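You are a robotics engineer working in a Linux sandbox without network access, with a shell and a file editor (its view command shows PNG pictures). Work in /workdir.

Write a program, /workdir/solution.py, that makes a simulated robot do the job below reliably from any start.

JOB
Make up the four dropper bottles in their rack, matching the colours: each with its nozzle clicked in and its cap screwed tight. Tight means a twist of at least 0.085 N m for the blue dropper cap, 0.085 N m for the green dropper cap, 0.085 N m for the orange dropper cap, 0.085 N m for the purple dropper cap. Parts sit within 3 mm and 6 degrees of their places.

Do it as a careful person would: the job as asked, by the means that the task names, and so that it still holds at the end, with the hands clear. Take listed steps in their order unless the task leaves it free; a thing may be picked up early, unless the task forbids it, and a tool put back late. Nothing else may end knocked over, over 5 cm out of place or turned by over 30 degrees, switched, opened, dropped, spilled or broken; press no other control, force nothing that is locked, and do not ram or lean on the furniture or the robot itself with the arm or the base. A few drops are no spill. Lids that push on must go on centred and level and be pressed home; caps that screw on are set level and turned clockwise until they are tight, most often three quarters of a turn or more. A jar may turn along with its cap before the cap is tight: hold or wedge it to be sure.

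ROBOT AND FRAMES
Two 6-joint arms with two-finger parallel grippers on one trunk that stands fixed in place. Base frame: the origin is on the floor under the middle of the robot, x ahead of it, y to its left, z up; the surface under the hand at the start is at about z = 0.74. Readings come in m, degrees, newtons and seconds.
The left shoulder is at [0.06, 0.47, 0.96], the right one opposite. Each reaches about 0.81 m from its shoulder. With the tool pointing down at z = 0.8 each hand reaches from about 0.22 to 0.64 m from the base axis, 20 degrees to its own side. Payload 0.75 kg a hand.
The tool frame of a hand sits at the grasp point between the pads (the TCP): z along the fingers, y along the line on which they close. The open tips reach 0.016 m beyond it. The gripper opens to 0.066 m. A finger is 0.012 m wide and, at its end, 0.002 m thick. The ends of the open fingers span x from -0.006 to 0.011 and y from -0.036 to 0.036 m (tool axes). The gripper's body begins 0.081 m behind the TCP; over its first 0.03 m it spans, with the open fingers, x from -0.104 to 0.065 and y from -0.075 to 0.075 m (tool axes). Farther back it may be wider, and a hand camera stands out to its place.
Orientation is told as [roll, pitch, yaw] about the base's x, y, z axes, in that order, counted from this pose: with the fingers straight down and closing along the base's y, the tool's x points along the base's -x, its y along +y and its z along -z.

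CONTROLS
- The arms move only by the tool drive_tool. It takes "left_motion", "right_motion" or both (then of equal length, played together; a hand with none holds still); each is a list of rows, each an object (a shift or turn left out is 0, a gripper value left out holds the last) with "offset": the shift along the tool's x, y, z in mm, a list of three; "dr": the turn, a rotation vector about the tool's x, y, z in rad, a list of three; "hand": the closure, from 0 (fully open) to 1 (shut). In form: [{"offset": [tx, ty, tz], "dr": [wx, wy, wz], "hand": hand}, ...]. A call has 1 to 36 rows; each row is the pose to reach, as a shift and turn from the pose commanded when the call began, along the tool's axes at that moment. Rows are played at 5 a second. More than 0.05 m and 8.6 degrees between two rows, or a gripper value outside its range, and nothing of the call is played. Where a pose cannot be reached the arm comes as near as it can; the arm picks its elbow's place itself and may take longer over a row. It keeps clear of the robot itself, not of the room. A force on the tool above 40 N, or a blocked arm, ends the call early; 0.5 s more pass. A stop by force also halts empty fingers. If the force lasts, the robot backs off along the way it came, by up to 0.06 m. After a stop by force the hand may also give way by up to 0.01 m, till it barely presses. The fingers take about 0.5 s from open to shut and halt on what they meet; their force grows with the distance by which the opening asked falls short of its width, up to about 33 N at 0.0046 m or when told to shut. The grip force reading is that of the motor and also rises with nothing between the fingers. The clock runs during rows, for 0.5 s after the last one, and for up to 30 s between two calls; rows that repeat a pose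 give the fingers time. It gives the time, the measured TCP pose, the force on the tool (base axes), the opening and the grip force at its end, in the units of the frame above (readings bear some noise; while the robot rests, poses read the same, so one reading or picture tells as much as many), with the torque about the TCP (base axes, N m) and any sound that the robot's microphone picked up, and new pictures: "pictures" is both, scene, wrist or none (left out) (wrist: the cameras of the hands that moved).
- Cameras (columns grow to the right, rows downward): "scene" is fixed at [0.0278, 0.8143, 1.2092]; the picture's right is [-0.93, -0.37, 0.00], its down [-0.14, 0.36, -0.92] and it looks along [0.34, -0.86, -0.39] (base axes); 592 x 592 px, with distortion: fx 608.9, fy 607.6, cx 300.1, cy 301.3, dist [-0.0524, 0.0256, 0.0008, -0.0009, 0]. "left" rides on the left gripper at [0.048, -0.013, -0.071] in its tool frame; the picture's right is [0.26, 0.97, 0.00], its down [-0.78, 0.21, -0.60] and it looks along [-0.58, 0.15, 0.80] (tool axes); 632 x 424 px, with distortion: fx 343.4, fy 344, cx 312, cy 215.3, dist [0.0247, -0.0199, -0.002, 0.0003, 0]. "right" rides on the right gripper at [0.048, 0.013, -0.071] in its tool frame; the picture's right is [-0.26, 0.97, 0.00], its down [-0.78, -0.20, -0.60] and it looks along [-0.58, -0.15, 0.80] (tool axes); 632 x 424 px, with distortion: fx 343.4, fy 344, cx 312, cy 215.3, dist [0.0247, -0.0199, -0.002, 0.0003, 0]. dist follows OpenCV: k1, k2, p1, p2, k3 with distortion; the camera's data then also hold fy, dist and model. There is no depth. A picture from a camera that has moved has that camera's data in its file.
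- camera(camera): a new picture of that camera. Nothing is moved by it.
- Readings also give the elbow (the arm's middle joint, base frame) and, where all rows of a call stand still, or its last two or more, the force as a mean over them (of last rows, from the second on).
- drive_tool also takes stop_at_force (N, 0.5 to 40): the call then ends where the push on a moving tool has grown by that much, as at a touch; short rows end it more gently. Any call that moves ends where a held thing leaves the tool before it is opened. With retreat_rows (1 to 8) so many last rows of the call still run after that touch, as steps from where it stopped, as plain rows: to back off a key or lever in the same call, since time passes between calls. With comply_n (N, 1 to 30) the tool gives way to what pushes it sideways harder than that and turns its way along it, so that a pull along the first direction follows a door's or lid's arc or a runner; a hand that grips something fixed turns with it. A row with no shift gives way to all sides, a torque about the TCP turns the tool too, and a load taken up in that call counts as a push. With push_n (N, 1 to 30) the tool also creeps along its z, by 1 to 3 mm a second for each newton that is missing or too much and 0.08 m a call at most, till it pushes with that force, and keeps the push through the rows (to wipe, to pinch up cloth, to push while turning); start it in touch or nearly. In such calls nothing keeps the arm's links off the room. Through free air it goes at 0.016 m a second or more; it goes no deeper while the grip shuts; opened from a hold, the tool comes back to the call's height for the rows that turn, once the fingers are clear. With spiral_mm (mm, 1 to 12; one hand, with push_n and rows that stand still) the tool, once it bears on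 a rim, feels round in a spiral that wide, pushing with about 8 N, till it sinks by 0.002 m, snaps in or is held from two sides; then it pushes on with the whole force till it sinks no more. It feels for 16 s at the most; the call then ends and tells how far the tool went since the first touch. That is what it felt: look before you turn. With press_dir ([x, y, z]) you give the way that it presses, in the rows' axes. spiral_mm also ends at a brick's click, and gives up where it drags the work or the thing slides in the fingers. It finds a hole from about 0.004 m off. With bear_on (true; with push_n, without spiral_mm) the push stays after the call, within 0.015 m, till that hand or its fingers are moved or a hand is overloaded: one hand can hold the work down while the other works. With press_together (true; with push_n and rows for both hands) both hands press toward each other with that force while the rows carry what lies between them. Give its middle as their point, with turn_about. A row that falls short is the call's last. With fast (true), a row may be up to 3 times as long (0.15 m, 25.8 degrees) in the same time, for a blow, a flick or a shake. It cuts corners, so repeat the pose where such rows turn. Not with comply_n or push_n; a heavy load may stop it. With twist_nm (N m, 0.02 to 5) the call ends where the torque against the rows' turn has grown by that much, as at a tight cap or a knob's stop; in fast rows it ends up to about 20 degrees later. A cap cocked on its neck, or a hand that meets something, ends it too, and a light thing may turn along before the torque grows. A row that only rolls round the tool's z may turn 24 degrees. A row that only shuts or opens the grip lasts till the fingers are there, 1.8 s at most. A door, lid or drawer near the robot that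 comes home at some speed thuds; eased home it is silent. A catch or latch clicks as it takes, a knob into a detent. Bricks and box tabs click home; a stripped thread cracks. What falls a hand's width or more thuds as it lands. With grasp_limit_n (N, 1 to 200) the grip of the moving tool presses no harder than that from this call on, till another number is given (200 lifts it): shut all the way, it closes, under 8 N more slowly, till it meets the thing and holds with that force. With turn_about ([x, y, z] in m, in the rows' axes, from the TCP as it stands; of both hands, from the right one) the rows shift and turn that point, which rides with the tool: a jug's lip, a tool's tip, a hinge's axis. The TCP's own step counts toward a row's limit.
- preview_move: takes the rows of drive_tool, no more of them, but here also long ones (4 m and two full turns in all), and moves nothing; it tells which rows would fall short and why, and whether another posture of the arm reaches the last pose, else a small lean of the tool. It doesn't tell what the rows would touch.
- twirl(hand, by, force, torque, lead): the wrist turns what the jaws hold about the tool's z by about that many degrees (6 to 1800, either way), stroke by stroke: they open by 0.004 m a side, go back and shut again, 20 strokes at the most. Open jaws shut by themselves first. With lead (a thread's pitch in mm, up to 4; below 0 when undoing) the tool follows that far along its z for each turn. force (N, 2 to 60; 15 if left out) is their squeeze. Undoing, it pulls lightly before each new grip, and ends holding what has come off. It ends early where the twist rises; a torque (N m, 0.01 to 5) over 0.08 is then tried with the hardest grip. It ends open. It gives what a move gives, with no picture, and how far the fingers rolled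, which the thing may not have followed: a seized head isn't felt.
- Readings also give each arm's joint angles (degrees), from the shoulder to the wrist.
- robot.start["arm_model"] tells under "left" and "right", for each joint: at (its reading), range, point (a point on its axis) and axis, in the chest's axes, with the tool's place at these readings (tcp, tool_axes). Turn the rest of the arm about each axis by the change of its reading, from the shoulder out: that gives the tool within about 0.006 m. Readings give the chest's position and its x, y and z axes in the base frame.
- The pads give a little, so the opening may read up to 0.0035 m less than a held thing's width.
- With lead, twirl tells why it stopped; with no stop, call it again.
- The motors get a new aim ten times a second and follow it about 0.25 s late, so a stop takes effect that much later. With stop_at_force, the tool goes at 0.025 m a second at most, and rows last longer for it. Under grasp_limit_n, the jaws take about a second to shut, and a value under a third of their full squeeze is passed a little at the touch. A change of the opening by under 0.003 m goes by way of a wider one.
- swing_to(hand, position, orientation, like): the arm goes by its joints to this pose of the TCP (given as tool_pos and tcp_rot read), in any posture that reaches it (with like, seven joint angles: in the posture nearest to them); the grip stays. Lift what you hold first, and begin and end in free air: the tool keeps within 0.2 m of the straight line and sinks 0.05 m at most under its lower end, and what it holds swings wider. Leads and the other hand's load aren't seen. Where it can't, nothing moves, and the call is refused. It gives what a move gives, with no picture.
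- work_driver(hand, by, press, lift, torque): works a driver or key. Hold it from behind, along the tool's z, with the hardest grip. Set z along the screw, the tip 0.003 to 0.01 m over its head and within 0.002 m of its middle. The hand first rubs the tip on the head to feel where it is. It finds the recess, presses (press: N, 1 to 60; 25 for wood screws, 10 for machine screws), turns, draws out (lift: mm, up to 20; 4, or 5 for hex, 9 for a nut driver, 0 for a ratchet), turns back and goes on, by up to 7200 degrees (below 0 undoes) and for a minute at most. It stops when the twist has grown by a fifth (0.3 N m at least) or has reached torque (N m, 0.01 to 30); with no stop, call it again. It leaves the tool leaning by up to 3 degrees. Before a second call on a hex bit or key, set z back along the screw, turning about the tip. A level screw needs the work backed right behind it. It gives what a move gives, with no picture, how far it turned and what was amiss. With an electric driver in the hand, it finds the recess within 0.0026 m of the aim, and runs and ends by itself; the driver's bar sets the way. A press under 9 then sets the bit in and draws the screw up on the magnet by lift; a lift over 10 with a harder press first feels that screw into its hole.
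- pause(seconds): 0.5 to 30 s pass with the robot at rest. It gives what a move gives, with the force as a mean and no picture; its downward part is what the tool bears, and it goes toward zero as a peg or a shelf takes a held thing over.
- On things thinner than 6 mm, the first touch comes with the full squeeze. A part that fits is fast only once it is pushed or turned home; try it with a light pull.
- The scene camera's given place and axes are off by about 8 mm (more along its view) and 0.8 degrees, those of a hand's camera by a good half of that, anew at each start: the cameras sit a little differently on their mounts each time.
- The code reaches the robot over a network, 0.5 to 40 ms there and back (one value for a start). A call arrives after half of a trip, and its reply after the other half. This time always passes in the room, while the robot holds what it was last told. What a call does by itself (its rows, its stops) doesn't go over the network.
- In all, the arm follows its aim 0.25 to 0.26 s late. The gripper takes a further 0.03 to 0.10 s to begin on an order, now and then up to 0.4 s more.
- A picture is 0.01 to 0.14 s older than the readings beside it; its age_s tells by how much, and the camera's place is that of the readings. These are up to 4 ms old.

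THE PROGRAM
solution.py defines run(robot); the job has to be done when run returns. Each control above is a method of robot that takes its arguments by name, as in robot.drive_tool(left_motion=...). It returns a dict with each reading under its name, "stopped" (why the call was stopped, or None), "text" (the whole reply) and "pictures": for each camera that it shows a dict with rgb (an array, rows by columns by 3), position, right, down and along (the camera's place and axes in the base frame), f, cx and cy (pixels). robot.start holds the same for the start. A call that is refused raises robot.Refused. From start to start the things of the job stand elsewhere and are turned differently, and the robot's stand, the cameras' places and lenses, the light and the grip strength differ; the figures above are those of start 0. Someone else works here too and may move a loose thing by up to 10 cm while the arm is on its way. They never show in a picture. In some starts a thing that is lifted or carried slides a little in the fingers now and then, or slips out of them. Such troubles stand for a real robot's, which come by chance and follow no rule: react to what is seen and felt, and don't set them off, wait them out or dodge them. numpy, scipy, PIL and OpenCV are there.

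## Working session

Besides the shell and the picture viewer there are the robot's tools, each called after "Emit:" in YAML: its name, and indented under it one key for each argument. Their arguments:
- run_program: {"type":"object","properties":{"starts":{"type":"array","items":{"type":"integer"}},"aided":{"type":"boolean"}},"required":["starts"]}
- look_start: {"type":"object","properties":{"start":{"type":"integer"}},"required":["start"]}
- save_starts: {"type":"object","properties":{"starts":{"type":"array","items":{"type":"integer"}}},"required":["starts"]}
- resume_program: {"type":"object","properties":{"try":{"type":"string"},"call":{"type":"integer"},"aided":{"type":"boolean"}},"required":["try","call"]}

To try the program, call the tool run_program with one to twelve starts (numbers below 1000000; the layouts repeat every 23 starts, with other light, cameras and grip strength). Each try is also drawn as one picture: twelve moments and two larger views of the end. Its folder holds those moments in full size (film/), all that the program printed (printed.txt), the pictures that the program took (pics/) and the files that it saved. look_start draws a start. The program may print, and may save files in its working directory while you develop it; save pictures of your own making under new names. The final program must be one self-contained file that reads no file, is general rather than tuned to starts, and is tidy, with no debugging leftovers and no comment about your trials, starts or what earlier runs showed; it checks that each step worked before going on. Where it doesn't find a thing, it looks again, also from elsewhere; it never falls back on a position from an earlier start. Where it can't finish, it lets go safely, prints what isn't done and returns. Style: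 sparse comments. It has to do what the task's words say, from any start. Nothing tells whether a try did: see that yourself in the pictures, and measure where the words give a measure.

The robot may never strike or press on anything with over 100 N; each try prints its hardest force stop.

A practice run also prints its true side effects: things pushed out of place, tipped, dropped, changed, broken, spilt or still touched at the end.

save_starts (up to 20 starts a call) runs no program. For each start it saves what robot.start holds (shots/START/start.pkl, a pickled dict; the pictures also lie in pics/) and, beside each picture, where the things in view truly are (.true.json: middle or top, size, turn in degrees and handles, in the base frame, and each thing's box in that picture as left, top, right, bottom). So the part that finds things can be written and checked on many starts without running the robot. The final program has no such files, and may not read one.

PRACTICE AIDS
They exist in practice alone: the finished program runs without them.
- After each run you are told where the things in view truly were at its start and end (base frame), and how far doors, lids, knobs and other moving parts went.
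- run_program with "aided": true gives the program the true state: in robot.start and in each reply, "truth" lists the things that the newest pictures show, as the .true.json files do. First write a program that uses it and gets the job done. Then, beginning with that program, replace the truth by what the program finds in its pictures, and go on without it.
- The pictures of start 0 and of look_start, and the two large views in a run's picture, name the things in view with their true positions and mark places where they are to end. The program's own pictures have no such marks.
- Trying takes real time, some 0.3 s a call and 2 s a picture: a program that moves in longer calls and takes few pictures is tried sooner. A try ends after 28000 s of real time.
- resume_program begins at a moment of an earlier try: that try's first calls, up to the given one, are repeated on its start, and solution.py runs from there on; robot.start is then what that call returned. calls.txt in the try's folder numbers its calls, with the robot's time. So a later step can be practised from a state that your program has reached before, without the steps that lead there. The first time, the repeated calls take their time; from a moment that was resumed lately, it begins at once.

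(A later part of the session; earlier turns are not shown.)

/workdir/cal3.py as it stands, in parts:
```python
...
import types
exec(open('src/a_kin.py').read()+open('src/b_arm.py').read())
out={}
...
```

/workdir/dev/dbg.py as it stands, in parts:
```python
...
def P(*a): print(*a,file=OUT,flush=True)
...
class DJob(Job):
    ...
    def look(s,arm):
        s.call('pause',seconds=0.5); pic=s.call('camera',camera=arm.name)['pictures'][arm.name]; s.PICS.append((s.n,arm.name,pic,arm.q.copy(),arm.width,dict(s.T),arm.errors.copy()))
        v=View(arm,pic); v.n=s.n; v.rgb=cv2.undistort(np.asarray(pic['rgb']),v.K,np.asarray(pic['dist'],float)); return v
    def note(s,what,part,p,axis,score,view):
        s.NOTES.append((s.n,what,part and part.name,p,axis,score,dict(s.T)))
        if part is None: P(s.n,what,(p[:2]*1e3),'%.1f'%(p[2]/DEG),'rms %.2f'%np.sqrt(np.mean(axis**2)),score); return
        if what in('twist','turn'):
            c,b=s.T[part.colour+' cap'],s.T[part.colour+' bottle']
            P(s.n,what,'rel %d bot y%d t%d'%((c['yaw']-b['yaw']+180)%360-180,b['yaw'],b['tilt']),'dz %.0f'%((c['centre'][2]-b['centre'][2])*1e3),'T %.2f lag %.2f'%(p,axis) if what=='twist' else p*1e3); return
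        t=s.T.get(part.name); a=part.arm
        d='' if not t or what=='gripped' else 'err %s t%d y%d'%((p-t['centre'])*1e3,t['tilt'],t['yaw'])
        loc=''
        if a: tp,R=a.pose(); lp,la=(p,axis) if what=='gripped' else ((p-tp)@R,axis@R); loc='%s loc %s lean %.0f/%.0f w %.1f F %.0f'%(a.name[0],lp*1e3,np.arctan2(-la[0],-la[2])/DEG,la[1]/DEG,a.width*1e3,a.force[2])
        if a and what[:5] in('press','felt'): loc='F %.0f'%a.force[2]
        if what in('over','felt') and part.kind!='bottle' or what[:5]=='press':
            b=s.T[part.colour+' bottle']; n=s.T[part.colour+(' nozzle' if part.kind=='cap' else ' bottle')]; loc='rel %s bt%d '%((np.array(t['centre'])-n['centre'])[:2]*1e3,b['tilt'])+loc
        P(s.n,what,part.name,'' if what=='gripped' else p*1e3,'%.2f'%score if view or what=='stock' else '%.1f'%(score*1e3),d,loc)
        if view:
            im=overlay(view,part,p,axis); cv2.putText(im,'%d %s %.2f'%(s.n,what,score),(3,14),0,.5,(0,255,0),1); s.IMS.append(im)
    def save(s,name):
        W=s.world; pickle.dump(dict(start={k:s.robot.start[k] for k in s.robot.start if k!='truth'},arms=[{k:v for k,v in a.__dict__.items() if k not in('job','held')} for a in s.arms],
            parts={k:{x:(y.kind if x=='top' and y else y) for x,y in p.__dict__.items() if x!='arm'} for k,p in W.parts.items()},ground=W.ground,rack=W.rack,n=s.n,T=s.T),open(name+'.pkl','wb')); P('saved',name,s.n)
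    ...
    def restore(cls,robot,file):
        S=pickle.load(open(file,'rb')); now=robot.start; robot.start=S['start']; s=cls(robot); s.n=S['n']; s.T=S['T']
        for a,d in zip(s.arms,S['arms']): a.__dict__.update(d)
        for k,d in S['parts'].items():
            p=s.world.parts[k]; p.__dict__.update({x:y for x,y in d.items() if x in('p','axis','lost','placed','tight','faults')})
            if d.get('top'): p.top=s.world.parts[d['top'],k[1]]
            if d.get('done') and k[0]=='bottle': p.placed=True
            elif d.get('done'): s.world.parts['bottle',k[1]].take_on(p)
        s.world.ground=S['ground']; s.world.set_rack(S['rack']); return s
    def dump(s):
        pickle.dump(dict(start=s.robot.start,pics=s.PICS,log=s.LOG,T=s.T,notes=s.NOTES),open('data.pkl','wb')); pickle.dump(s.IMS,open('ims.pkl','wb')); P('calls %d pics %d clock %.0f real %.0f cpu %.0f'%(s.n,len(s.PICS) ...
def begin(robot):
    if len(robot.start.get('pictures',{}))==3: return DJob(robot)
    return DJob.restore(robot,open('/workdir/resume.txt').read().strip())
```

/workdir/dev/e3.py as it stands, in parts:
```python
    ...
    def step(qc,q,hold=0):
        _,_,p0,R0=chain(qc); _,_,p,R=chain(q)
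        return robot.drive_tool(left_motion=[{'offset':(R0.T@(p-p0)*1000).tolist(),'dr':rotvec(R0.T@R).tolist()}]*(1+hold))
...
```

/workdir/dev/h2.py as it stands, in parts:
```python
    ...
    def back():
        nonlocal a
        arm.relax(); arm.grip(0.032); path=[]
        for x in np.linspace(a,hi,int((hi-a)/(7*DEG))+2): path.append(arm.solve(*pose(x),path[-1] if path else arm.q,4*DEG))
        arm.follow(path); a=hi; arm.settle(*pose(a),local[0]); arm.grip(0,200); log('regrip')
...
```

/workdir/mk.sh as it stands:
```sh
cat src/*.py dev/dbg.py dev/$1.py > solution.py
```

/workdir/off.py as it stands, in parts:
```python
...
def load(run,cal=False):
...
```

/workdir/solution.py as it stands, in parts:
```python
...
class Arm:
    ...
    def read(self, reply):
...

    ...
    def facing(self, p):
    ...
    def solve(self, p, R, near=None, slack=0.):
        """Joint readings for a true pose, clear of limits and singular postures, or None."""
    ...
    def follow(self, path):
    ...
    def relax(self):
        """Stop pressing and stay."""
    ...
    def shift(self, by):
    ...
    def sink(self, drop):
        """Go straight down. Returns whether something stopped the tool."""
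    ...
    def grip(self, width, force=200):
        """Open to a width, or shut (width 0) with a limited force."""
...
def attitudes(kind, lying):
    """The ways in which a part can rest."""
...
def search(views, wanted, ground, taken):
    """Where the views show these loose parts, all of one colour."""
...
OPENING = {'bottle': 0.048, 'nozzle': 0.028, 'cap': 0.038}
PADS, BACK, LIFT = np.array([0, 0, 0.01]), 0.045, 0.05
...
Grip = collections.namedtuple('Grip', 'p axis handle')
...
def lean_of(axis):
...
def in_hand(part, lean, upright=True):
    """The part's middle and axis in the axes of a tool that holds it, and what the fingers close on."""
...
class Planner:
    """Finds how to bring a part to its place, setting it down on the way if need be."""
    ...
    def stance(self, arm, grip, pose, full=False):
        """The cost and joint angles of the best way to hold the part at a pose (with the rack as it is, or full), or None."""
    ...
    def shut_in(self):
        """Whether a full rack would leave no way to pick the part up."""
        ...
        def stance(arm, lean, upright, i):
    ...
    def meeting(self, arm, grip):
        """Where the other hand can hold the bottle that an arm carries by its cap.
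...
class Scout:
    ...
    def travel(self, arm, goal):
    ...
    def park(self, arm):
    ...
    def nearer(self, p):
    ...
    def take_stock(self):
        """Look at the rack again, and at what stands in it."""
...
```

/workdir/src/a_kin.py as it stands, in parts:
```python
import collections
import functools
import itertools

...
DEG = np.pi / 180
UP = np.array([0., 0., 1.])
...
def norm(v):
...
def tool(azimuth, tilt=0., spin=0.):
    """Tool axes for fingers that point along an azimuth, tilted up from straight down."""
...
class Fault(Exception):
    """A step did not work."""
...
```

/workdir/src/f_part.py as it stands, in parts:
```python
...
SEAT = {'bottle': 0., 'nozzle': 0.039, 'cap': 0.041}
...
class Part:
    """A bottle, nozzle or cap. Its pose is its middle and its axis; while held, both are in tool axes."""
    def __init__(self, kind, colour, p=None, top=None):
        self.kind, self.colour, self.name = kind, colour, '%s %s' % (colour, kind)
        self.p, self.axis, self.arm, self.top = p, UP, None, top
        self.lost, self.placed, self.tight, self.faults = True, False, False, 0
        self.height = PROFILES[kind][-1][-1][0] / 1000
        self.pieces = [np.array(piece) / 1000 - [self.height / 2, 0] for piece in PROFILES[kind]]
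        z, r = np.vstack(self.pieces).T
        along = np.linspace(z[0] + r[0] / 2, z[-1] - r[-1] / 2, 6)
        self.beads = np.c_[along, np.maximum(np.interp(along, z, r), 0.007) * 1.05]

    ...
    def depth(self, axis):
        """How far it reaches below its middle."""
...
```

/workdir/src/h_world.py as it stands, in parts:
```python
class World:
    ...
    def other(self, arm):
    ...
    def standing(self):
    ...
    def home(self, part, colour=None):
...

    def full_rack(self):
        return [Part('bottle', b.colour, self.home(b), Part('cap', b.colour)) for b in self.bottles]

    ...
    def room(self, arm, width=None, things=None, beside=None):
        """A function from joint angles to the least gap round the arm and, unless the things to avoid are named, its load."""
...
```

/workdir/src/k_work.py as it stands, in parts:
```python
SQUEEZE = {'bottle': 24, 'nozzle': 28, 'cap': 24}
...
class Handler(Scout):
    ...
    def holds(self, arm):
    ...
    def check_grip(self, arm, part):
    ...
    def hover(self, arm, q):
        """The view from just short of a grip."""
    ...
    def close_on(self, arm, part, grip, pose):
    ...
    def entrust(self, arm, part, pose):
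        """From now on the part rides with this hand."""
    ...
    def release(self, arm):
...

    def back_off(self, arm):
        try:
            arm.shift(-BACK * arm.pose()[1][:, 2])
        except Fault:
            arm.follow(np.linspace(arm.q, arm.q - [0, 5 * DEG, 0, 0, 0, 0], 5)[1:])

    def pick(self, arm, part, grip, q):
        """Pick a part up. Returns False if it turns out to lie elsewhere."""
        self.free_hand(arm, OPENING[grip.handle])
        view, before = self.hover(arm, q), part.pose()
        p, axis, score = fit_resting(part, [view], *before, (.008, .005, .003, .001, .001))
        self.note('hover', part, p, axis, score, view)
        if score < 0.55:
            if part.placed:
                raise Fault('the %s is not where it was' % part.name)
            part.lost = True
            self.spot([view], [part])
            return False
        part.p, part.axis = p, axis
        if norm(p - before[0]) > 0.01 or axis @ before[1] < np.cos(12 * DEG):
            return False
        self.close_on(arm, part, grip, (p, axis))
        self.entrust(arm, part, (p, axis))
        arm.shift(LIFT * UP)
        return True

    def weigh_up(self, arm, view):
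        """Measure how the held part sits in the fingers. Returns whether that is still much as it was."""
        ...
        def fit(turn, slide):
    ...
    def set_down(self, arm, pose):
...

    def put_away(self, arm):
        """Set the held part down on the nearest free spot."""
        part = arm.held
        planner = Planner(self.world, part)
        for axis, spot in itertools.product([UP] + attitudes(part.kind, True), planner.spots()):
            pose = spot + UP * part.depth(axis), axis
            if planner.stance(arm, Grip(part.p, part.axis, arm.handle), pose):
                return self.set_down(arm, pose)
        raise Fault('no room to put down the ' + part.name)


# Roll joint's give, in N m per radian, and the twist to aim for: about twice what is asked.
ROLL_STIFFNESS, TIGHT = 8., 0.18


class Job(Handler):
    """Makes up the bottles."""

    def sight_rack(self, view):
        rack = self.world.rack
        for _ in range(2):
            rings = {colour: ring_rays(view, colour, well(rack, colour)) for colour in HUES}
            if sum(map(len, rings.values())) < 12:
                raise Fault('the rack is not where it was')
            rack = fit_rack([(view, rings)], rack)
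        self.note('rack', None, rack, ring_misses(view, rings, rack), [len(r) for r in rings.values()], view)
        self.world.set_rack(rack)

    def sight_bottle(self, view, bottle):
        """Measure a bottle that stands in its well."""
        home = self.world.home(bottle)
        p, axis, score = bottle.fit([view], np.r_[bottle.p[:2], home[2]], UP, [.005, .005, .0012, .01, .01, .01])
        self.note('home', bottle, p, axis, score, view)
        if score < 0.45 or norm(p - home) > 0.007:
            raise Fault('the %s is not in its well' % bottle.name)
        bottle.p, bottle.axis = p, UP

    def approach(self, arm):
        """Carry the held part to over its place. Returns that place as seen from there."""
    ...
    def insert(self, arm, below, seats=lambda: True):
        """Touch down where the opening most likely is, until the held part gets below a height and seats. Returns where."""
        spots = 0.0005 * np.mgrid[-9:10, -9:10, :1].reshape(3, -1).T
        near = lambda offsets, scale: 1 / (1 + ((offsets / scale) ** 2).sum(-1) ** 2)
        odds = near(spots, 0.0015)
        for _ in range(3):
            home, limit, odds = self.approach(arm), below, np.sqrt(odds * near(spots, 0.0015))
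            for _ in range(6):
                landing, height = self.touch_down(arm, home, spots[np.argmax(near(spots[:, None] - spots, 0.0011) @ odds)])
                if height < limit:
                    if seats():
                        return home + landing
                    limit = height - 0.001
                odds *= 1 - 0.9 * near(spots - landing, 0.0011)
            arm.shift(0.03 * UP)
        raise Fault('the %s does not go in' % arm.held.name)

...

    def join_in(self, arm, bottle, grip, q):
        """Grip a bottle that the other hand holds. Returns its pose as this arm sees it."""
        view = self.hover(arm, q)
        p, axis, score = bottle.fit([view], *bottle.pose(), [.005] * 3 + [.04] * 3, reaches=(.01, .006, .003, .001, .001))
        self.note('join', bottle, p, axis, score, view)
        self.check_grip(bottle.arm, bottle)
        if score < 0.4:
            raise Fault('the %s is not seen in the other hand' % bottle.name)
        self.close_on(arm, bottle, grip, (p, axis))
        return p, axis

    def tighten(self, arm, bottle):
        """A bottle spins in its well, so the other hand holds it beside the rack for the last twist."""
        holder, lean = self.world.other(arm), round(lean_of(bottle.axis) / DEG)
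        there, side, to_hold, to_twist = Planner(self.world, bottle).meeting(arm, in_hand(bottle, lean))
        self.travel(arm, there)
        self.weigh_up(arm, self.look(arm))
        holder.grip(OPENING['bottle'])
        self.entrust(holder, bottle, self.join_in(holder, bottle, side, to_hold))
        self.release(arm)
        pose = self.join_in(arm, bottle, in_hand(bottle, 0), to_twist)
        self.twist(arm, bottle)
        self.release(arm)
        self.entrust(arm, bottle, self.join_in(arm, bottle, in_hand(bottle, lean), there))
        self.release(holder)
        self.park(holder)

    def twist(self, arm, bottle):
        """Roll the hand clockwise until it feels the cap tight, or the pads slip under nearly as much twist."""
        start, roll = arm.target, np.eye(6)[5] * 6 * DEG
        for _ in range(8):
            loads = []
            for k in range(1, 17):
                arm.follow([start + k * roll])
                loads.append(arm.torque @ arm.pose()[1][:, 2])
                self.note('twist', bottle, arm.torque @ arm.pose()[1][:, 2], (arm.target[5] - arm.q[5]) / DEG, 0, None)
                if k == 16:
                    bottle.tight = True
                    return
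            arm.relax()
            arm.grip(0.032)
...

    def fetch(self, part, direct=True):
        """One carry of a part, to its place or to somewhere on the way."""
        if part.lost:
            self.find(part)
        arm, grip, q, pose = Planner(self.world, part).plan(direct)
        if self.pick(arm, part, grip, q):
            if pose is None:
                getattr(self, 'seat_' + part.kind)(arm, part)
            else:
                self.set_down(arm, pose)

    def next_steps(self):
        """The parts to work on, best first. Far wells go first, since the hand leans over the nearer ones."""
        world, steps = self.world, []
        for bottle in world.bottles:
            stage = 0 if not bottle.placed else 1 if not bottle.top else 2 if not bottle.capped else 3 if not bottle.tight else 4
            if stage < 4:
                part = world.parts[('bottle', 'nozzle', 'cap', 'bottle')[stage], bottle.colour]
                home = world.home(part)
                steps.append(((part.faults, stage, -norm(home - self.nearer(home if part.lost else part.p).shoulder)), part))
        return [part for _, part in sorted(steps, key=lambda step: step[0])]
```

View /workdir/v/m.png

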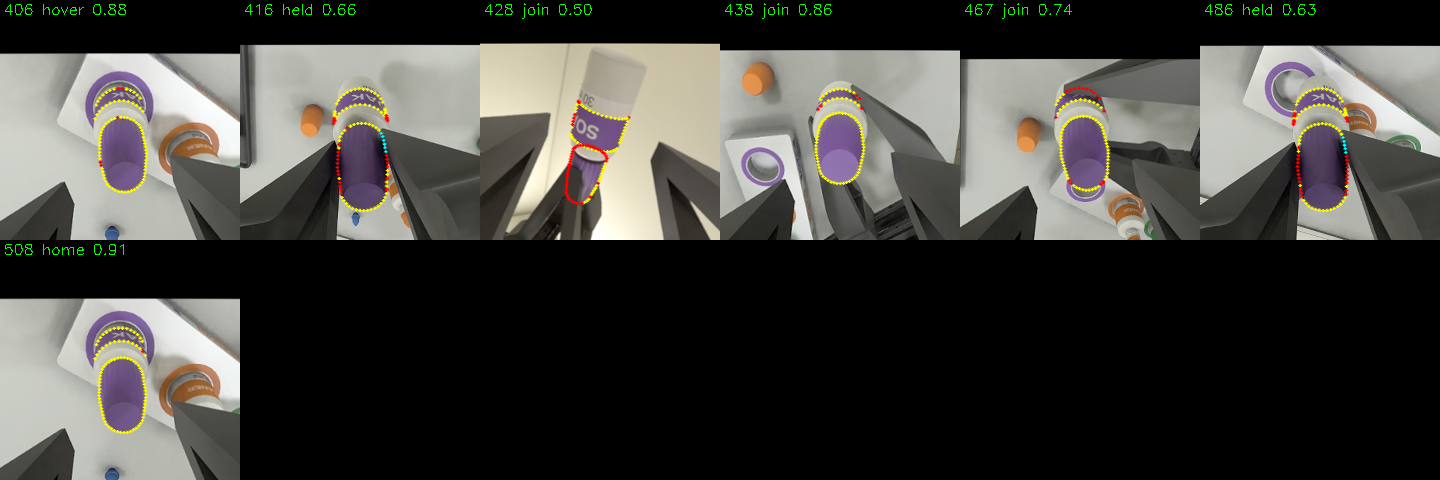

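```bash
cd /workdir; python - <<'EOF'
s=open('src/k_work.py').read()
a=s.index("    def put_away("); b=s.index("# Roll joint's give")
s=s[:a]+'''    def put_away(self, arm):
        """Set the held part down on the nearest free spot: as it is seen in the fingers, else by feel."""
        part = arm.held
        planner = Planner(self.world, part)
        spots = planner.spots()
        with contextlib.suppress(Fault):
            self.weigh_up(arm, self.look(arm))
            for axis, spot in itertools.product([UP] + attitudes(part.kind, True), spots):
                pose = spot + UP * part.depth(axis), axis
                if planner.stance(arm, Grip(part.p, part.axis, arm.handle), pose):
                    return self.set_down(arm, pose)
        drop = 0.015 + part.height + 0.03 * part.capped
        for spot, tilt in itertools.product(spots, (0, 20, 40)):
            q = arm.solve(spot + (0.022 + drop) * UP, tool(arm.facing(spot), tilt * DEG))
            if q is not None and self.holds(arm) and self.world.room(arm)(q) > 0.005:
                self.travel(arm, q)
                return arm.sink(drop)

    def let_go(self):
        """After a fault: put down what is held, free both hands and draw them back."""
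        for arm in sorted(self.arms, key=lambda arm: arm.held is not None):
            with contextlib.suppress(Fault):
                if arm.held and self.holds(arm):
                    arm.relax()
                    self.lift(arm)
                    self.put_away(arm)
            with contextlib.suppress(Fault):
                if arm.held:
                    arm.held.lost = True
                if arm.handle:
                    self.release(arm)
                elif self.world.room(arm)(arm.q) < 0.015:
                    arm.relax()
                    self.back_off(arm)
                self.park(arm)


'''+s[b:]
s=s.replace('''    def back_off(self, arm):
        try:
            arm.shift(-BACK * arm.pose()[1][:, 2])
        except Fault:
            arm.follow(np.linspace(arm.q, arm.q - [0, 5 * DEG, 0, 0, 0, 0], 5)[1:])
''','''    def lift(self, arm, by=LIFT * UP):
        """Go clear in a straight line, or else up from the shoulder."""
        try:
            arm.shift(by)
        except Fault:
            arm.follow(np.linspace(arm.q, arm.q - [0, 5 * DEG, 0, 0, 0, 0], 5)[1:])

    def back_off(self, arm):
        self.lift(arm, -BACK * arm.pose()[1][:, 2])
''')
s=s.replace("        arm.shift(LIFT * UP)\n        return True","        self.lift(arm)\n        return True").replace("            arm.shift(0.03 * UP)\n","            self.lift(arm, 0.03 * UP)\n")
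s=s.replace('''# Roll joint's give, in N m per radian, and the twist to aim for: about twice what is asked.
ROLL_STIFFNESS, TIGHT = 8., 0.18
''','''# The roll joint's give in N m per radian; its torque (of which friction takes up to 0.05 N m) that is enough, and plenty.
ROLL_STIFFNESS, TIGHT, PLENTY = 8.5, 0.16, 0.26
''')
a=s.index("    def join_in("); b=s.index("    def fetch(")
s=s[:a]+'''    def join_in(self, arm, bottle, grip, q):
        """Grip a bottle that the other hand holds. Returns its pose as this arm sees it."""
        view, model = self.hover(arm, q), bottle if grip.handle == 'cap' else Part('bottle', bottle.colour)
        p, axis, score = model.fit([view], *bottle.pose(), [.005] * 3 + [.04] * 3, reaches=(.01, .006, .003, .001, .001))
        self.note('join', bottle, p, axis, score, view)
        self.check_grip(bottle.arm, bottle)
        if score < 0.2 and model is not bottle:
            self.world.cap_came_off(bottle)
        if score < 0.4:
            raise Fault('the %s is not seen in the other hand' % bottle.name)
        self.close_on(arm, bottle, grip, (p, axis))
        return p, axis

    def tighten(self, arm, bottle):
        """A bottle spins in its well, so the other hand holds it beside the rack for the last twist."""
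        holder, lean = self.world.other(arm), round(lean_of(bottle.axis) / DEG)
        there, side, to_hold, to_twist = Planner(self.world, bottle).meeting(arm, in_hand(bottle, lean))
        self.travel(arm, there)
        if not self.weigh_up(arm, self.look(arm)):
            raise Fault('the %s has slipped in the fingers' % bottle.name)
        holder.grip(OPENING['bottle'])
        self.entrust(holder, bottle, self.join_in(holder, bottle, side, to_hold))
        self.release(arm)
        self.join_in(arm, bottle, in_hand(bottle, 0), to_twist)
        self.twist(arm, bottle)
        self.release(arm)
        self.entrust(arm, bottle, self.join_in(arm, bottle, in_hand(bottle, lean), there))
        self.release(holder)
        self.park(holder)

    def twist(self, arm, bottle):
        """Roll the hand clockwise until the cap resists enough. Beyond that the pads slip, which spares the thread."""
        start, roll, loads = arm.target, np.eye(6)[5] * 8 * DEG, [0.] * 3
        for stroke in range(9):
            for k in range(1, 13):
                arm.follow([start + k * roll])
                self.check_grip(arm, bottle)
                self.check_grip(bottle.arm, bottle)
                loads.append((ROLL_STIFFNESS * (arm.aim - arm.q)[5] - arm.torque @ arm.pose()[1][:, 2]) / 2)
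                self.note('twist', bottle, arm.torque @ arm.pose()[1][:, 2], loads[-1], 0, None)
                if np.median(loads[-4:]) > TIGHT and min(loads[-4:]) > 0.7 * TIGHT or np.mean(loads[-2:]) > PLENTY:
                    bottle.tight = True
                    return
            arm.relax()
            arm.grip(0.032)
            arm.follow([start])
            if np.median(loads[-12:]) > 0.7 * TIGHT:
                bottle.arm.grip(0)
            arm.grip(0, 200 if np.median(loads[-12:]) > 0.7 * TIGHT else SQUEEZE['cap'])
        raise Fault('the %s does not get tight' % bottle.top.name)

'''+s[b:]
s+='''
    def attempt(self, part, direct=True):
        part.tries += 1
        try:
            self.fetch(part, direct)
        except Fault as fault:
            print('Trying again: %s.' % fault)
            self.note('fault', None, fault, None, None, None)
            part.faults += 1
            self.let_go()
            self.take_stock()

    def work(self):
        self.survey()
        for part in self.world.standing():
            for _ in range(4):
                if part.kind != 'bottle' and not part.placed and part.p is not None and Planner(self.world, part).shut_in():
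                    self.attempt(part, direct=False)
        self.finish()

    def finish(self):
        while steps := self.next_steps():
            self.attempt(steps[0])
            if not self.next_steps():
                self.take_stock()

    def undone(self):
        return [text % bottle.colour for bottle in self.world.bottles for text, done in (
            ('the %s bottle is not in its well', bottle.placed), ('the %s nozzle is not clicked in', bottle.top),
            ('the %s cap is not screwed tight', bottle.tight)) if not done]
'''
s=s.replace('''                steps.append(((part.faults, stage, -norm(home - self.nearer(home if part.lost else part.p).shoulder)), part))
        return [part for _, part in sorted(steps, key=lambda step: step[0])]''','''                steps.append(((part.faults // 2, stage, -norm(home - self.nearer(home if part.lost else part.p).shoulder)), part))
        return [part for _, part in sorted(steps, key=lambda step: step[0]) if part.faults < 6 and part.tries < 25]''')
open('src/k_work.py','w').write(s)
s=open('src/a_kin.py').read().replace("import collections\n","import collections\nimport contextlib\n"); open('src/a_kin.py','w').write(s)
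s=open('src/f_part.py').read().replace("self.lost, self.placed, self.tight, self.faults = True, False, False, 0","self.lost, self.placed, self.tight = True, False, False\n        self.tries = self.faults = 0"); open('src/f_part.py','w').write(s)
s=open('src/h_world.py').read().replace('''    def full_rack(self):''','''    def cap_came_off(self, bottle):
        """The hand that lifted a bottle by its cap holds the cap alone."""
        arm, cap = bottle.arm, bottle.top
        cap.p, cap.axis, cap.arm, cap.placed, arm.held = bottle.p + SEAT['cap'] * bottle.axis, bottle.axis, arm, False, cap
        bottle.p, bottle.axis, bottle.arm, bottle.top, bottle.placed = self.home(bottle), UP, None, self.parts['nozzle', bottle.colour], True

    def full_rack(self):'''); open('src/h_world.py','w').write(s)
s=open('dev/dbg.py').read()
s=s.replace("""        s.NOTES.append(""","""        if what=='fault': P(s.n,'FAULT',p,'@',' < '.join(f.name for f in traceback.extract_tb(p.__traceback__)[::-1][:5])); return
        s.NOTES.append(""")
s=s.replace("'T %.2f lag %.2f'","'T %.2f load %.2f'")
s=s.replace("    def save(s,name):","""    def attempt(s,part,direct=True):
        super().attempt(part,direct); s.save('n%d'%s.n); P('--',s.n,part.name,'clock %.0f real %.0f'%(s.r.get('clock',0),time.time()-s.t0))
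        if sum(p.faults for p in s.world.parts.values())>=MAXF: raise Fault('dev stop')
    def survey(s):
        if s.world.rack is None:
            super().survey(); s.save('n%d'%s.n); P('--',s.n,'survey rms %.2f'%np.median(s.rms),'lost',[p.name for p in s.world.parts.values() if p.lost],'err',[(p.name,(p.p-s.T[p.name]['centre'])*1e3) for p in s.world.standing() if p.name in s.T and norm(p.p-s.T[p.name]['centre'])>.007],'odd',[(p.name,p.axis) for p in s.world.standing() if p.axis[2]<.9])
    def save(s,name):""")
s=s.replace("('p','axis','lost','placed','tight','faults')","('p','axis','lost','placed','tight')")
s+='MAXF=5\n'
open('dev/dbg.py','w').write(s)
EOF
cat > dev/g3.py <<'EOF'
def run(robot):
    J=begin(robot)
    try:
        J.work(); P('UNDONE',J.undone())
    except Exception: P(traceback.format_exc()[-620:])
    finally: J.dump()
EOF
cat > sm.py <<'EOF'
import sys,glob,re,pickle,numpy as np
for d in sorted(glob.glob('runs/%s*'%sys.argv[1])):
    print('==',d); pecks=0; low=[]; tw=[]; dz=''
    for l in open(d+'/out.txt'):
        l=l.rstrip(); w=l.split()
        if not w or w[0]=='saved' or 'snap' in l: continue
        if w[0]=='--' and 'survey' not in l:
            print('%s %s.%s p%d%s%s |'%(w[1],w[2][0],w[3][0],pecks,''.join(' %s'%x for x in low),' tw%s %s'%(tw[-3:],dz) if tw else ''),end=' '); pecks=0; low=[]; tw=[]
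        elif len(w)>1 and w[1]=='felt': pecks+=1
        elif len(w)>1 and w[1]=='twist': tw.append(float(w[-1])); dz='dz'+w[w.index('dz')+1]+'/%d'%len(tw)
        elif len(w)>1 and w[1] in('hover','held','home','join','stock'):
            m=re.search(r'\] (\d\.\d\d)',l)
            if m and float(m.group(1))<(.5 if w[1]=='held' else .6): low.append('%s%s'%(w[1],m.group(1)[1:]))
        elif len(w)>1 and w[1] in('turn','gripped','rack','press'): pass
        else: print('\n',l[:260])
    print()
EOF
sh mk.sh g3; python -c "import ast;ast.parse(open('solution.py').read())"
```

```text
(no output)
```

Emit:
run_program:
  starts: [0,8,17,21]
  aided: true

```text
start 0: the program ran to its end; ended at 626 s after 583 calls; force stops 0; side effects: none; picture: runs/031_start0/film.png
truly, at the start (base frame, m): dropper rack middle [0.437, 0.019, 0.751], turned -90.0 degrees; blue dropper bottle middle [0.449, 0.397, 0.778], turned -154.0 degrees; green dropper bottle middle [0.281, 0.125, 0.774], turned 116.0 degrees; orange dropper bottle middle [0.408, 0.351, 0.778], turned -125.0 degrees; purple dropper bottle middle [0.513, 0.022, 0.774], turned -50.0 degrees; blue dropper nozzle middle [0.501, 0.07, 0.752], turned -162.0 degrees; blue dropper cap middle [0.352, -0.438, 0.758], turned -111.0 degrees; green dropper nozzle middle [0.313, -0.037, 0.752], turned -161.0 degrees; green dropper cap middle [0.551, -0.207, 0.758], turned -13.0 degrees; orange dropper nozzle middle [0.299, -0.139, 0.752], turned 22.0 degrees; orange dropper cap middle [0.316, 0.023, 0.758], turned -99.0 degrees; purple dropper nozzle middle [0.508, -0.071, 0.752], turned 35.0 degrees; purple dropper cap middle [0.551, -0.073, 0.758], turned -86.0 degrees; job tray middle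 [0.409, -0.291, 0.748], turned -88.0 degrees; leaflet middle [0.687, 0.007, 0.873], turned -88.0 degrees; job tray middle [0.422, 0.329, 0.746], turned -111.0 degrees
truly, at the end (base frame, m): dropper rack middle [0.437, 0.019, 0.751], turned -90.0 degrees; blue dropper bottle middle [0.439, 0.106, 0.78], turned 173.0 degrees; green dropper bottle middle [0.44, 0.048, 0.78], turned 125.0 degrees; orange dropper bottle middle [0.439, -0.011, 0.78], turned -172.0 degrees; purple dropper bottle middle [0.439, -0.069, 0.78], turned -61.0 degrees; blue dropper nozzle middle [0.439, 0.106, 0.819], turned -134.0 degrees; blue dropper cap middle [0.478, -0.219, 0.755], turned 171.0 degrees; green dropper nozzle middle [0.359, 0.066, 0.752], turned -156.0 degrees; green dropper cap middle [0.551, -0.207, 0.758], turned -13.0 degrees; orange dropper nozzle middle [0.439, -0.011, 0.819], turned 17.0 degrees; orange dropper cap middle [0.316, 0.023, 0.758], turned -99.0 degrees; purple dropper nozzle middle [0.573, -0.215, 0.747], turned 126.0 degrees; purple dropper cap middle [0.554, -0.072, 0.758], turned -86.0 degrees; job tray middle [0.422, 0.329, 0.746], turned -111.0 degrees; leaflet middle [0.687, 0.007, 0.873], turned -88.0 degrees; job tray middle [0.409, -0.291, 0.748], turned -88.0 degrees
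Trying again: out of reach of the left arm.
Trying again: a move was refused: it found no way there; nothing moved.
Trying again: the purple nozzle is not in the fingers.
Trying again: no way to handle the purple nozzle.
Trying again: a move was refused: it found no way there; nothing moved.

start 8: the program ran to its end; ended at 828 s after 729 calls; force stops 0; side effects: none; picture: runs/031_start8/film.png
truly, at the start (base frame, m): dropper rack middle [0.47, 0.089, 0.751], turned -100.0 degrees; blue dropper bottle middle [0.493, 0.367, 0.778], turned -138.0 degrees; green dropper bottle middle [0.504, 0.489, 0.774], turned -53.0 degrees; orange dropper bottle middle [0.558, 0.191, 0.774], turned 79.0 degrees; purple dropper bottle middle [0.607, 0.394, 0.774], turned -79.0 degrees; blue dropper nozzle middle [0.611, -0.224, 0.752], turned 105.0 degrees; blue dropper cap middle [0.399, -0.229, 0.762], turned 177.0 degrees; green dropper nozzle middle [0.415, -0.307, 0.75], turned 123.0 degrees; green dropper cap middle [0.703, -0.381, 0.758], turned -68.0 degrees; orange dropper nozzle middle [0.334, -0.059, 0.752], turned -24.0 degrees; orange dropper cap middle [0.567, -0.378, 0.758], turned -9.0 degrees; purple dropper nozzle middle [0.319, 0.035, 0.752], turned -135.0 degrees; purple dropper cap middle [0.331, 0.129, 0.758], turned -66.0 degrees; job tray middle [0.486, 0.339, 0.746], turned -90.0 degrees; job tray middle [0.475, -0.223, 0.748], turned -90.0 degrees
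truly, at the end (base frame, m): dropper rack middle [0.47, 0.089, 0.751], turned -101.0 degrees; blue dropper bottle middle [0.489, 0.173, 0.78], turned 138.0 degrees; green dropper bottle middle [0.478, 0.116, 0.78], turned -110.0 degrees; orange dropper bottle middle [0.467, 0.06, 0.78], turned -52.0 degrees; purple dropper bottle middle [0.457, 0.003, 0.78], turned -121.0 degrees; blue dropper cap middle [0.489, 0.173, 0.821], turned 150.0 degrees; green dropper nozzle middle [0.415, -0.307, 0.75], turned 123.0 degrees; green dropper cap middle [0.703, -0.381, 0.758], turned -68.0 degrees; orange dropper cap middle [0.467, 0.06, 0.821], turned -57.0 degrees; purple dropper nozzle middle [0.457, 0.003, 0.819], turned -126.0 degrees; purple dropper cap middle [0.378, 0.141, 0.758], turned -60.0 degrees; leaflet middle [0.741, -0.009, 0.873], turned -92.0 degrees; job tray middle [0.485, 0.339, 0.746], turned -90.0 degrees; job tray middle [0.475, -0.223, 0.748], turned -90.0 degrees
Trying again: no way to handle the green nozzle.
Trying again: no way to handle the green nozzle.
Trying again: no way to handle the green nozzle.
Trying again: no way to handle the green nozzle.
Trying again: no room to put down the purple cap.

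start 17: the program ran to its end; ended at 873 s after 785 calls; force stops 0; side effects: none; picture: runs/031_start17/film.png
truly, at the start (base frame, m): dropper rack middle [0.498, 0.066, 0.751], turned -93.0 degrees; blue dropper bottle middle [0.345, 0.362, 0.778], turned 95.0 degrees; green dropper bottle middle [0.604, 0.316, 0.774], turned 24.0 degrees; orange dropper bottle middle [0.582, 0.199, 0.774], turned 26.0 degrees; purple dropper bottle middle [0.422, 0.349, 0.778], turned 42.0 degrees; blue dropper nozzle middle [0.568, 0.012, 0.752], turned -175.0 degrees; blue dropper cap middle [0.304, -0.308, 0.758], turned -34.0 degrees; green dropper nozzle middle [0.422, 0.003, 0.752], turned 156.0 degrees; green dropper cap middle [0.572, -0.033, 0.758], turned 140.0 degrees; orange dropper nozzle middle [0.333, -0.212, 0.752], turned -69.0 degrees; orange dropper cap middle [0.391, -0.256, 0.762], turned 61.0 degrees; purple dropper nozzle middle [0.459, -0.375, 0.752], turned 109.0 degrees; purple dropper cap middle [0.421, 0.053, 0.758], turned -129.0 degrees; job tray middle [0.475, -0.223, 0.748], turned -90.0 degrees; job tray middle [0.432, 0.37, 0.746], turned -85.0 degrees; leaflet middle [0.718, 0.015, 0.873], turned -90.0 degrees
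truly, at the end (base frame, m): dropper rack middle [0.497, 0.066, 0.751], turned -94.0 degrees; blue dropper bottle middle [0.505, 0.153, 0.78], turned 64.0 degrees; green dropper bottle middle [0.501, 0.094, 0.78], turned 59.0 degrees; orange dropper bottle middle [0.497, 0.036, 0.78], turned -74.0 degrees; purple dropper bottle middle [0.493, -0.021, 0.78], turned 7.0 degrees; blue dropper nozzle middle [0.505, 0.152, 0.819], turned -136.0 degrees; blue dropper cap middle [0.364, 0.0, 0.758], turned -42.0 degrees; green dropper nozzle middle [0.501, 0.094, 0.819], turned 168.0 degrees; green dropper cap middle [0.345, 0.063, 0.758], turned 162.0 degrees; orange dropper cap middle [0.497, 0.036, 0.823], turned 100.0 degrees; purple dropper cap middle [0.421, 0.053, 0.758], turned -129.0 degrees; leaflet middle [0.718, 0.015, 0.873], turned -90.0 degrees; job tray middle [0.431, 0.37, 0.746], turned -85.0 degrees; job tray middle [0.475, -0.223, 0.748], turned -90.0 degrees
Trying again: the left hand is held up.
Trying again: no room to put down the purple nozzle.
Trying again: no way to handle the purple bottle.
Trying again: no way to handle the purple bottle.
Trying again: the right hand is held up.

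start 21: the program ran to its end; ended at 955 s after 834 calls; force stops 0; side effects: none; picture: runs/031_start21/film.png
truly, at the start (base frame, m): dropper rack middle [0.46, -0.03, 0.751], turned -84.0 degrees; blue dropper bottle middle [0.546, 0.051, 0.774], turned 37.0 degrees; green dropper bottle middle [0.446, 0.255, 0.778], turned -13.0 degrees; orange dropper bottle middle [0.321, 0.09, 0.774], turned -130.0 degrees; purple dropper bottle middle [0.57, 0.11, 0.774], turned -175.0 degrees; blue dropper nozzle middle [0.549, -0.39, 0.75], turned -74.0 degrees; blue dropper cap middle [0.407, -0.359, 0.762], turned 25.0 degrees; green dropper nozzle middle [0.324, -0.143, 0.752], turned 177.0 degrees; green dropper cap middle [0.323, -0.302, 0.758], turned -151.0 degrees; orange dropper nozzle middle [0.48, -0.176, 0.752], turned 177.0 degrees; orange dropper cap middle [0.343, -0.371, 0.758], turned -156.0 degrees; purple dropper nozzle middle [0.31, -0.196, 0.752], turned -5.0 degrees; purple dropper cap middle [0.335, -0.072, 0.758], turned 174.0 degrees; job tray middle [0.408, 0.248, 0.746], turned -94.0 degrees; job tray middle [0.475, -0.323, 0.748], turned -90.0 degrees; leaflet middle [0.74, -0.074, 0.873], turned -87.0 degrees
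truly, at the end (base frame, m): dropper rack middle [0.46, -0.031, 0.751], turned -84.0 degrees; blue dropper bottle middle [0.453, 0.055, 0.78], turned 30.0 degrees; green dropper bottle middle [0.46, -0.003, 0.78], turned -126.0 degrees; orange dropper bottle middle [0.313, -0.044, 0.774], turned 155.0 degrees; purple dropper bottle middle [0.472, -0.117, 0.78], turned 68.0 degrees; blue dropper nozzle middle [0.549, -0.39, 0.75], turned -74.0 degrees; blue dropper cap middle [0.407, -0.359, 0.762], turned 25.0 degrees; green dropper cap middle [0.46, -0.003, 0.82], turned 43.0 degrees; orange dropper cap middle [0.313, -0.044, 0.815], turned 155.0 degrees; purple dropper cap middle [0.472, -0.117, 0.821], turned 85.0 degrees; job tray middle [0.475, -0.323, 0.748], turned -90.0 degrees; leaflet middle [0.74, -0.074, 0.873], turned -87.0 degrees; job tray middle [0.408, 0.248, 0.746], turned -94.0 degrees
Trying again: no way to handle the blue nozzle.
Trying again: no way to handle the blue nozzle.
Trying again: no way to handle the blue nozzle.
Trying again: no way to handle the blue nozzle.
Trying again: a move was refused: it found no way there; nothing moved.
```

```bash
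cd /workdir; python sm.py 031
```

```text
== runs/031_start0

 -- 115 survey rms 0.21 lost [] err [('green cap', array([-2.5, -6.6, -0.6]))] odd []
151 p.b p1 | 189 o.b p1 | 225 g.b p1 | 272 b.b p2 | 
 287 FAULT out of reach of the left arm @ through < line < move < go_over < touch_down
323 g.n p0 held.49 held.49 | 360 o.n p1 | 368 g.n p0 hover.00 | 
    !! 387 swing_to Fault('a move was refused: it found no way there; nothing moved')

 387 FAULT a move was refused: it found no way there; nothing moved @ call < call < swing < travel < bring
430 g.n p0 | 
 448 FAULT the purple nozzle is not in the fingers @ check_grip < close_on < pick < fetch < attempt

    ! 449 drive_tool stopped in row 2 (right hand): the held thing left the tool; the commanded pose is now the measured one None
467 p.n p0 | 474 p.n p0 hover.00 | 
 474 FAULT no way to handle the purple nozzle @ plan < fetch < attempt
495 p.n p0 | 532 b.n p1 | 
    !! 551 swing_to Fault('a move was refused: it found no way there; nothing moved')

 551 FAULT a move was refused: it found no way there; nothing moved @ call < call < swing < travel < bring

    !! 556 swing_to Fault('a move was refused: it found no way there; nothing moved')

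    !! 556 swing_to Fault('a move was refused: it found no way there; nothing moved')
579 b.c p0 stock.11 | 
 Traceback (most recent call last):

   File "solution.py", line 1810, in run

     J.work(); P('UNDONE',J.undone())

     ~~~~~~^^

   File "solution.py", line 1722, in work

     self.finish()

     ~~~~~~~~~~~^^

   File "solution.py", line 1726, in finish

     self.attempt(steps[0])

     ~~~~~~~~~~~~^^^^^^^^^^

   File "solution.py", line 1784, in attempt

     if sum(p.faults for p in s.world.parts.values())>=MAXF: raise Fault('dev stop')

                                                             ^^^^^^^^^^^^^^^^^^^^^^^

 <run_path>.Fault: dev stop

 calls 579 pics 84 clock 0 real 860 cpu 29

== runs/031_start17

 -- 113 survey rms 0.22 lost [] err [] odd [('blue cap', array([ 0., -0., -1.]))]
146 b.n p0 | 177 g.c p0 | 215 p.b p1 | 258 o.b p3 | 
 280 FAULT the left hand is held up @ settle < go_over < touch_down < insert < seat_bottle
321 g.b p0 | 353 g.b p1 | 384 b.b p1 | 419 g.n p1 | 451 o.n p1 | 
 465 FAULT no room to put down the purple nozzle @ viewpoint < bring < approach < insert < seat_nozzle

    !! 469 swing_to Fault('a move was refused: it found no way there; nothing moved')
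506 p.n p0 stock.33 | 
 569 FAULT no way to handle the purple bottle @ plan < fetch < attempt
586 p.b p0 | 
 586 FAULT no way to handle the purple bottle @ plan < fetch < attempt
603 p.b p0 | 637 b.n p1 | 672 b.c p0 | 705 b.c p0 | 
 763 FAULT the right hand is held up @ settle < seat_cap < fetch < attempt
784 o.c p1 | 
 Traceback (most recent call last):

   File "solution.py", line 1810, in run

     J.work(); P('UNDONE',J.undone())

     ~~~~~~^^

   File "solution.py", line 1722, in work

     self.finish()

     ~~~~~~~~~~~^^

   File "solution.py", line 1726, in finish

     self.attempt(steps[0])

     ~~~~~~~~~~~~^^^^^^^^^^

   File "solution.py", line 1784, in attempt

     if sum(p.faults for p in s.world.parts.values())>=MAXF: raise Fault('dev stop')

                                                             ^^^^^^^^^^^^^^^^^^^^^^^

 <run_path>.Fault: dev stop

 calls 784 pics 106 clock 0 real 1210 cpu 43

== runs/031_start21

 -- 116 survey rms 0.26 lost [] err [('blue nozzle', array([7. , 1.3, 3.4])), ('orange nozzle', array([ 7.2,  0.9, -0.6])), ('purple nozzle', array([ 7.1, -0.5, -0.2])), ('blue cap', array([7.9, 0.4, 1.6])), ('orange cap', array([ 7.9, -0.3,  1.5]))] odd [('blu

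 116 FAULT no way to handle the blue nozzle @ plan < fetch < attempt
134 b.n p0 | 
 134 FAULT no way to handle the blue nozzle @ plan < fetch < attempt
152 b.n p0 | 
 152 FAULT no way to handle the blue nozzle @ plan < fetch < attempt
170 b.n p0 | 
 170 FAULT no way to handle the blue nozzle @ plan < fetch < attempt
188 b.n p0 | 222 p.b p1 | 269 o.b p2 | 304 g.b p1 | 339 b.b p1 | 376 g.n p1 | 406 o.n p1 | 447 p.n p1 | 534 g.c p1 | 592 o.c p1 | 646 p.c p1 | 764 g.b p1 tw[0.2, 0.27, 0.22] dz41/16 | 
    !! 790 swing_to Fault('a move was refused: it found no way there; nothing moved')

 790 FAULT a move was refused: it found no way there; nothing moved @ call < call < swing < travel < hover
833 o.b p0 | 
 Traceback (most recent call last):

   File "solution.py", line 1810, in run

     J.work(); P('UNDONE',J.undone())

     ~~~~~~^^

   File "solution.py", line 1722, in work

     self.finish()

     ~~~~~~~~~~~^^

   File "solution.py", line 1726, in finish

     self.attempt(steps[0])

     ~~~~~~~~~~~~^^^^^^^^^^

   File "solution.py", line 1784, in attempt

     if sum(p.faults for p in s.world.parts.values())>=MAXF: raise Fault('dev stop')

                                                             ^^^^^^^^^^^^^^^^^^^^^^^

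 <run_path>.Fault: dev stop

 calls 833 pics 93 clock 0 real 1527 cpu 40

== runs/031_start8

 -- 113 survey rms 0.26 lost [] err [] odd [('green nozzle', array([ 0.9, -0.2, -0.3]))]

 113 FAULT no way to handle the green nozzle @ plan < fetch < attempt
130 g.n p0 | 
 130 FAULT no way to handle the green nozzle @ plan < fetch < attempt
147 g.n p0 | 
 147 FAULT no way to handle the green nozzle @ plan < fetch < attempt
164 g.n p0 | 
 164 FAULT no way to handle the green nozzle @ plan < fetch < attempt
181 g.n p0 | 217 p.b p1 | 261 o.b p2 | 297 g.b p1 | 330 b.b p1 | 362 b.n p0 | 401 b.n p1 | 435 o.n p1 | 469 p.n p1 | 496 b.c p0 | 574 b.c p2 | 675 o.c p1 | 
 686 FAULT no room to put down the purple cap @ viewpoint < bring < approach < insert < seat_cap
729 p.c p0 | 
 Traceback (most recent call last):

   File "solution.py", line 1810, in run

     J.work(); P('UNDONE',J.undone())

     ~~~~~~^^

   File "solution.py", line 1722, in work

     self.finish()

     ~~~~~~~~~~~^^

   File "solution.py", line 1726, in finish

     self.attempt(steps[0])

     ~~~~~~~~~~~~^^^^^^^^^^

   File "solution.py", line 1784, in attempt

     if sum(p.faults for p in s.world.parts.values())>=MAXF: raise Fault('dev stop')

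                                                             ^^^^^^^^^^^^^^^^^^^^^^^

 <run_path>.Fault: dev stop

 calls 729 pics 86 clock 0 real 1220 cpu 40
```

```bash
cd /workdir; cat > lg.py <<'EOF'
import sys,glob
d=glob.glob('runs/%s'%sys.argv[1])[0]
for rng in sys.argv[2:]:
    a,b=map(int,rng.split('-'))
    for l in open(d+'/out.txt'):
        w=[x for x in l.split() if x.isdigit()]
        if w and a<=int(w[0])<=b and not l.startswith('saved') and ' turn ' not in l: print(l.rstrip()[:150])
    print('..')
EOF
python lg.py 031_start0 273-300 431-474; python lg.py 031_start17 259-281 452-506 750-765; python lg.py 031_start8 676-690; cat > t39.py <<'EOF'
from off import *
for run,ns in(('031_start0',(387,551,556)),('031_start17',(469,)),('031_start21',(790,))):
    D=pickle.load(open('runs/%s/data.pkl'%run,'rb'))
    for n in ns:
        print(run,n)
        for i in(n-2,n-1,n):
            what,kw,r,pre,q=D['log'][i]; 
            print('  ',i+1,what,kw.get('hand'),'L',(q[0]/DEG).round(),'R',(q[1]/DEG).round())
EOF
python t39.py; grep -n -i "refus\|no way" runs/031_start0/calls.txt | cut -c1-330 | head
```

```text
277 hover green nozzle [312.4 -41.5 752.3] 0.92 err [-0.6 -4.5  0.3] t0 y-161
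283 gripped green nozzle  0.0  l loc [ 3.1  0.  16.2] lean 1/-0 w 9.8 F -0
287 held green nozzle [447.6  32.9 844.4] 0.49 err [ 0.6 -6.1 -0.6] t0 y-145 l loc [ 2.1 -0.6 17. ] lean -6/-1 w 9.8 F -1
287 home green bottle [439.1  42.2 781.6] 0.87 err [-0.9 -5.8  1.6] t0 y125
287 FAULT out of reach of the left arm @ through < line < move < go_over < touch_down
291 held green nozzle [453.9  26.9 905. ] 0.50 err [ 0.9 -6.1 -0. ] t6 y-145 l loc [ 2.2 -0.3 15.8] lean -1/-0 w 9.8 F 0
295 held green nozzle [367.9  50.2 777.1] 0.49 err [-0.1 -4.8  0.1] t1 y-151 l loc [ 2.3 -0.7 16. ] lean 1/0 w 9.8 F 3
..
436 hover purple nozzle [507.2 -76.2 751.3] 0.92 err [-0.8 -5.2 -0.7] t0 y35
448 FAULT the purple nozzle is not in the fingers @ check_grip < close_on < pick < fetch < attempt
   ! 449 drive_tool stopped in row 2 (right hand): the held thing left the tool; the commanded pose is now the measured one None
467 stock blue bottle [439.3 100.4 779.5] 0.87 err [ 0.3 -4.6 -0.5] t0 y173
467 stock green bottle [439.4  42.7 779.5] 0.78 err [-0.6 -5.3 -0.5] t0 y125
467 stock orange bottle [438.2 -16.2 779.6] 0.84 err [-0.8 -5.2 -0.4] t0 y-172
467 stock purple bottle [438.  -73.5 779.9] 0.63 err [-1.  -4.5 -0.1] t0 y-61
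-- 467 purple nozzle clock 0 real 682
474 hover purple nozzle [507.2 -76.2 751.3] 0.00 err [-65.8 138.8   4.3] t101 y126
-- 474 purple nozzle clock 0 real 693
474 FAULT no way to handle the purple nozzle @ plan < fetch < attempt
..
263 hover green bottle [600.7 312.5 775.1] 0.79 err [-3.3 -3.5  1.1] t0 y24
267 gripped green bottle  0.0  l loc [-0.2 -0.  13.4] lean 0/0 w 28.7 F 5
271 held green bottle [488.   70.9 817.3] 0.77 err [-4.  -3.1  1.3] t0 y-15 l loc [-0.3  0.3 13.4] lean -0/-0 w 28.7 F 0
271 rack [495.7  62.5] -93.7 rms 0.21 [16, 23, 0, 0]
280 FAULT the left hand is held up @ settle < go_over < touch_down < insert < seat_bottle
..
456 hover purple nozzle [ 454.1 -379.   751.8] 0.92 err [-4.9 -4.  -0.2] t0 y109
460 gripped purple nozzle  0.0  r loc [ 1.6 -0.  15.4] lean 12/0 w 9.9 F 5
465 held purple nozzle [500.7 -11.8 843.9] 0.62 err [-3.3 -2.8 -0.1] t18 y169 r loc [-4.2 -0.5 14.7] lean -3/-0 w 9.9 F -0
465 FAULT no room to put down the purple nozzle @ viewpoint < bring < approach < insert < seat_nozzle
469 held purple nozzle [505.4  -6.9 896.4] 0.66 err [-3.6 -2.9  0.4] t23 y168 r loc [-4.3 -0.6 15. ] lean -6/-1 w 9.8 F -2
   !! 469 swing_to Fault('a move was refused: it found no way there; nothing moved')
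506 stock blue bottle [501.3 150.7 778.3] 0.86 err [-3.7 -2.3 -1.7] t0 y65
506 stock green bottle [496.7  91.  779.4] 0.60 err [-4.3 -3.  -0.6] t0 y59
506 stock orange bottle [492.6  32.6 779.7] 0.70 err [-4.4 -3.4 -0.3] t0 y8
506 stock purple bottle [501.2 150.4 778.5] 0.33 err [ 12.2 176.4  -6.5] t15 y7
-- 506 purple nozzle clock 0 real 754
..
763 FAULT the right hand is held up @ settle < seat_cap < fetch < attempt
..
681 hover purple cap [330.8 129.1 758.2] 0.91 err [-0.2  0.1  0.2] t0 y-66
685 gripped purple cap  0.0  l loc [ 0.7 -0.   4.2] lean 6/0 w 20.7 F 2
686 FAULT no room to put down the purple cap @ viewpoint < bring < approach < insert < seat_cap
690 held purple cap [330.6 130.2 858.4] 0.67 err [0.6 0.2 0.4] t1 y-65 l loc [-0.3 -0.9  3.9] lean 6/-1 w 20.7 F -7
..
031_start0 387
   386 pause None L [-49.  57.  36.   4.  88.  -1.] R [-15. -25. 110.  -0.  92.  -0.]
   387 camera None L [-49.  57.  36.   4.  88.  -1.] R [-15. -25. 110.  -0.  92.  -0.]
   388 swing_to left L [-49.  57.  35.   4.  88.  -1.] R [-15. -25. 110.  -0.  92.  -0.]
031_start0 551
   550 drive_tool None L [ 15. -25. 110.  -0.  92.   0.] R [ 24.   6. 153.  83. -26. -35.]
   551 swing_to right L [ 15. -25. 110.  -0.  92.   0.] R [ 35.  20. 116.  65.  -2. -31.]
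   552 swing_to right L [ 15. -25. 111.  -0.  92.   0.] R [ 35.  20. 117.  62.  -2. -28.]
031_start0 556
   555 pause None L [ 15. -25. 111.  -0.  92.   0.] R [ 35.  15. 116.  60.  -2. -26.]
   556 camera None L [ 15. -25. 111.  -0.  92.   0.] R [ 35.  15. 116.  60.  -2. -26.]
   557 swing_to right L [ 15. -25. 111.  -0.  92.   0.] R [ 35.  15. 116.  59.  -2. -25.]
031_start17 469
   468 pause None L [ 15. -26. 111.  -0.  92.   0.] R [45. 53. 36.  5. 72.  0.]
   469 camera None L [ 15. -26. 111.  -0.  92.   0.] R [45. 53. 36.  5. 72.  0.]
   470 swing_to right L [ 15. -26. 111.  -0.  92.   0.] R [42. 57. 57.  6. 25. -0.]
031_start21 790
   789 swing_to left L [-23.   7. 124.  -6.   3.   5.] R [59. 32. 76.  0. 73.  1.]
   790 swing_to left L [-42.  24. 131.  -1. -42.   0.] R [59. 32. 76.  0. 73.  1.]
   791 swing_to left L [-23.   7. 124.  -1.   3.   0.] R [59. 32. 76.  0. 73.  1.]
```

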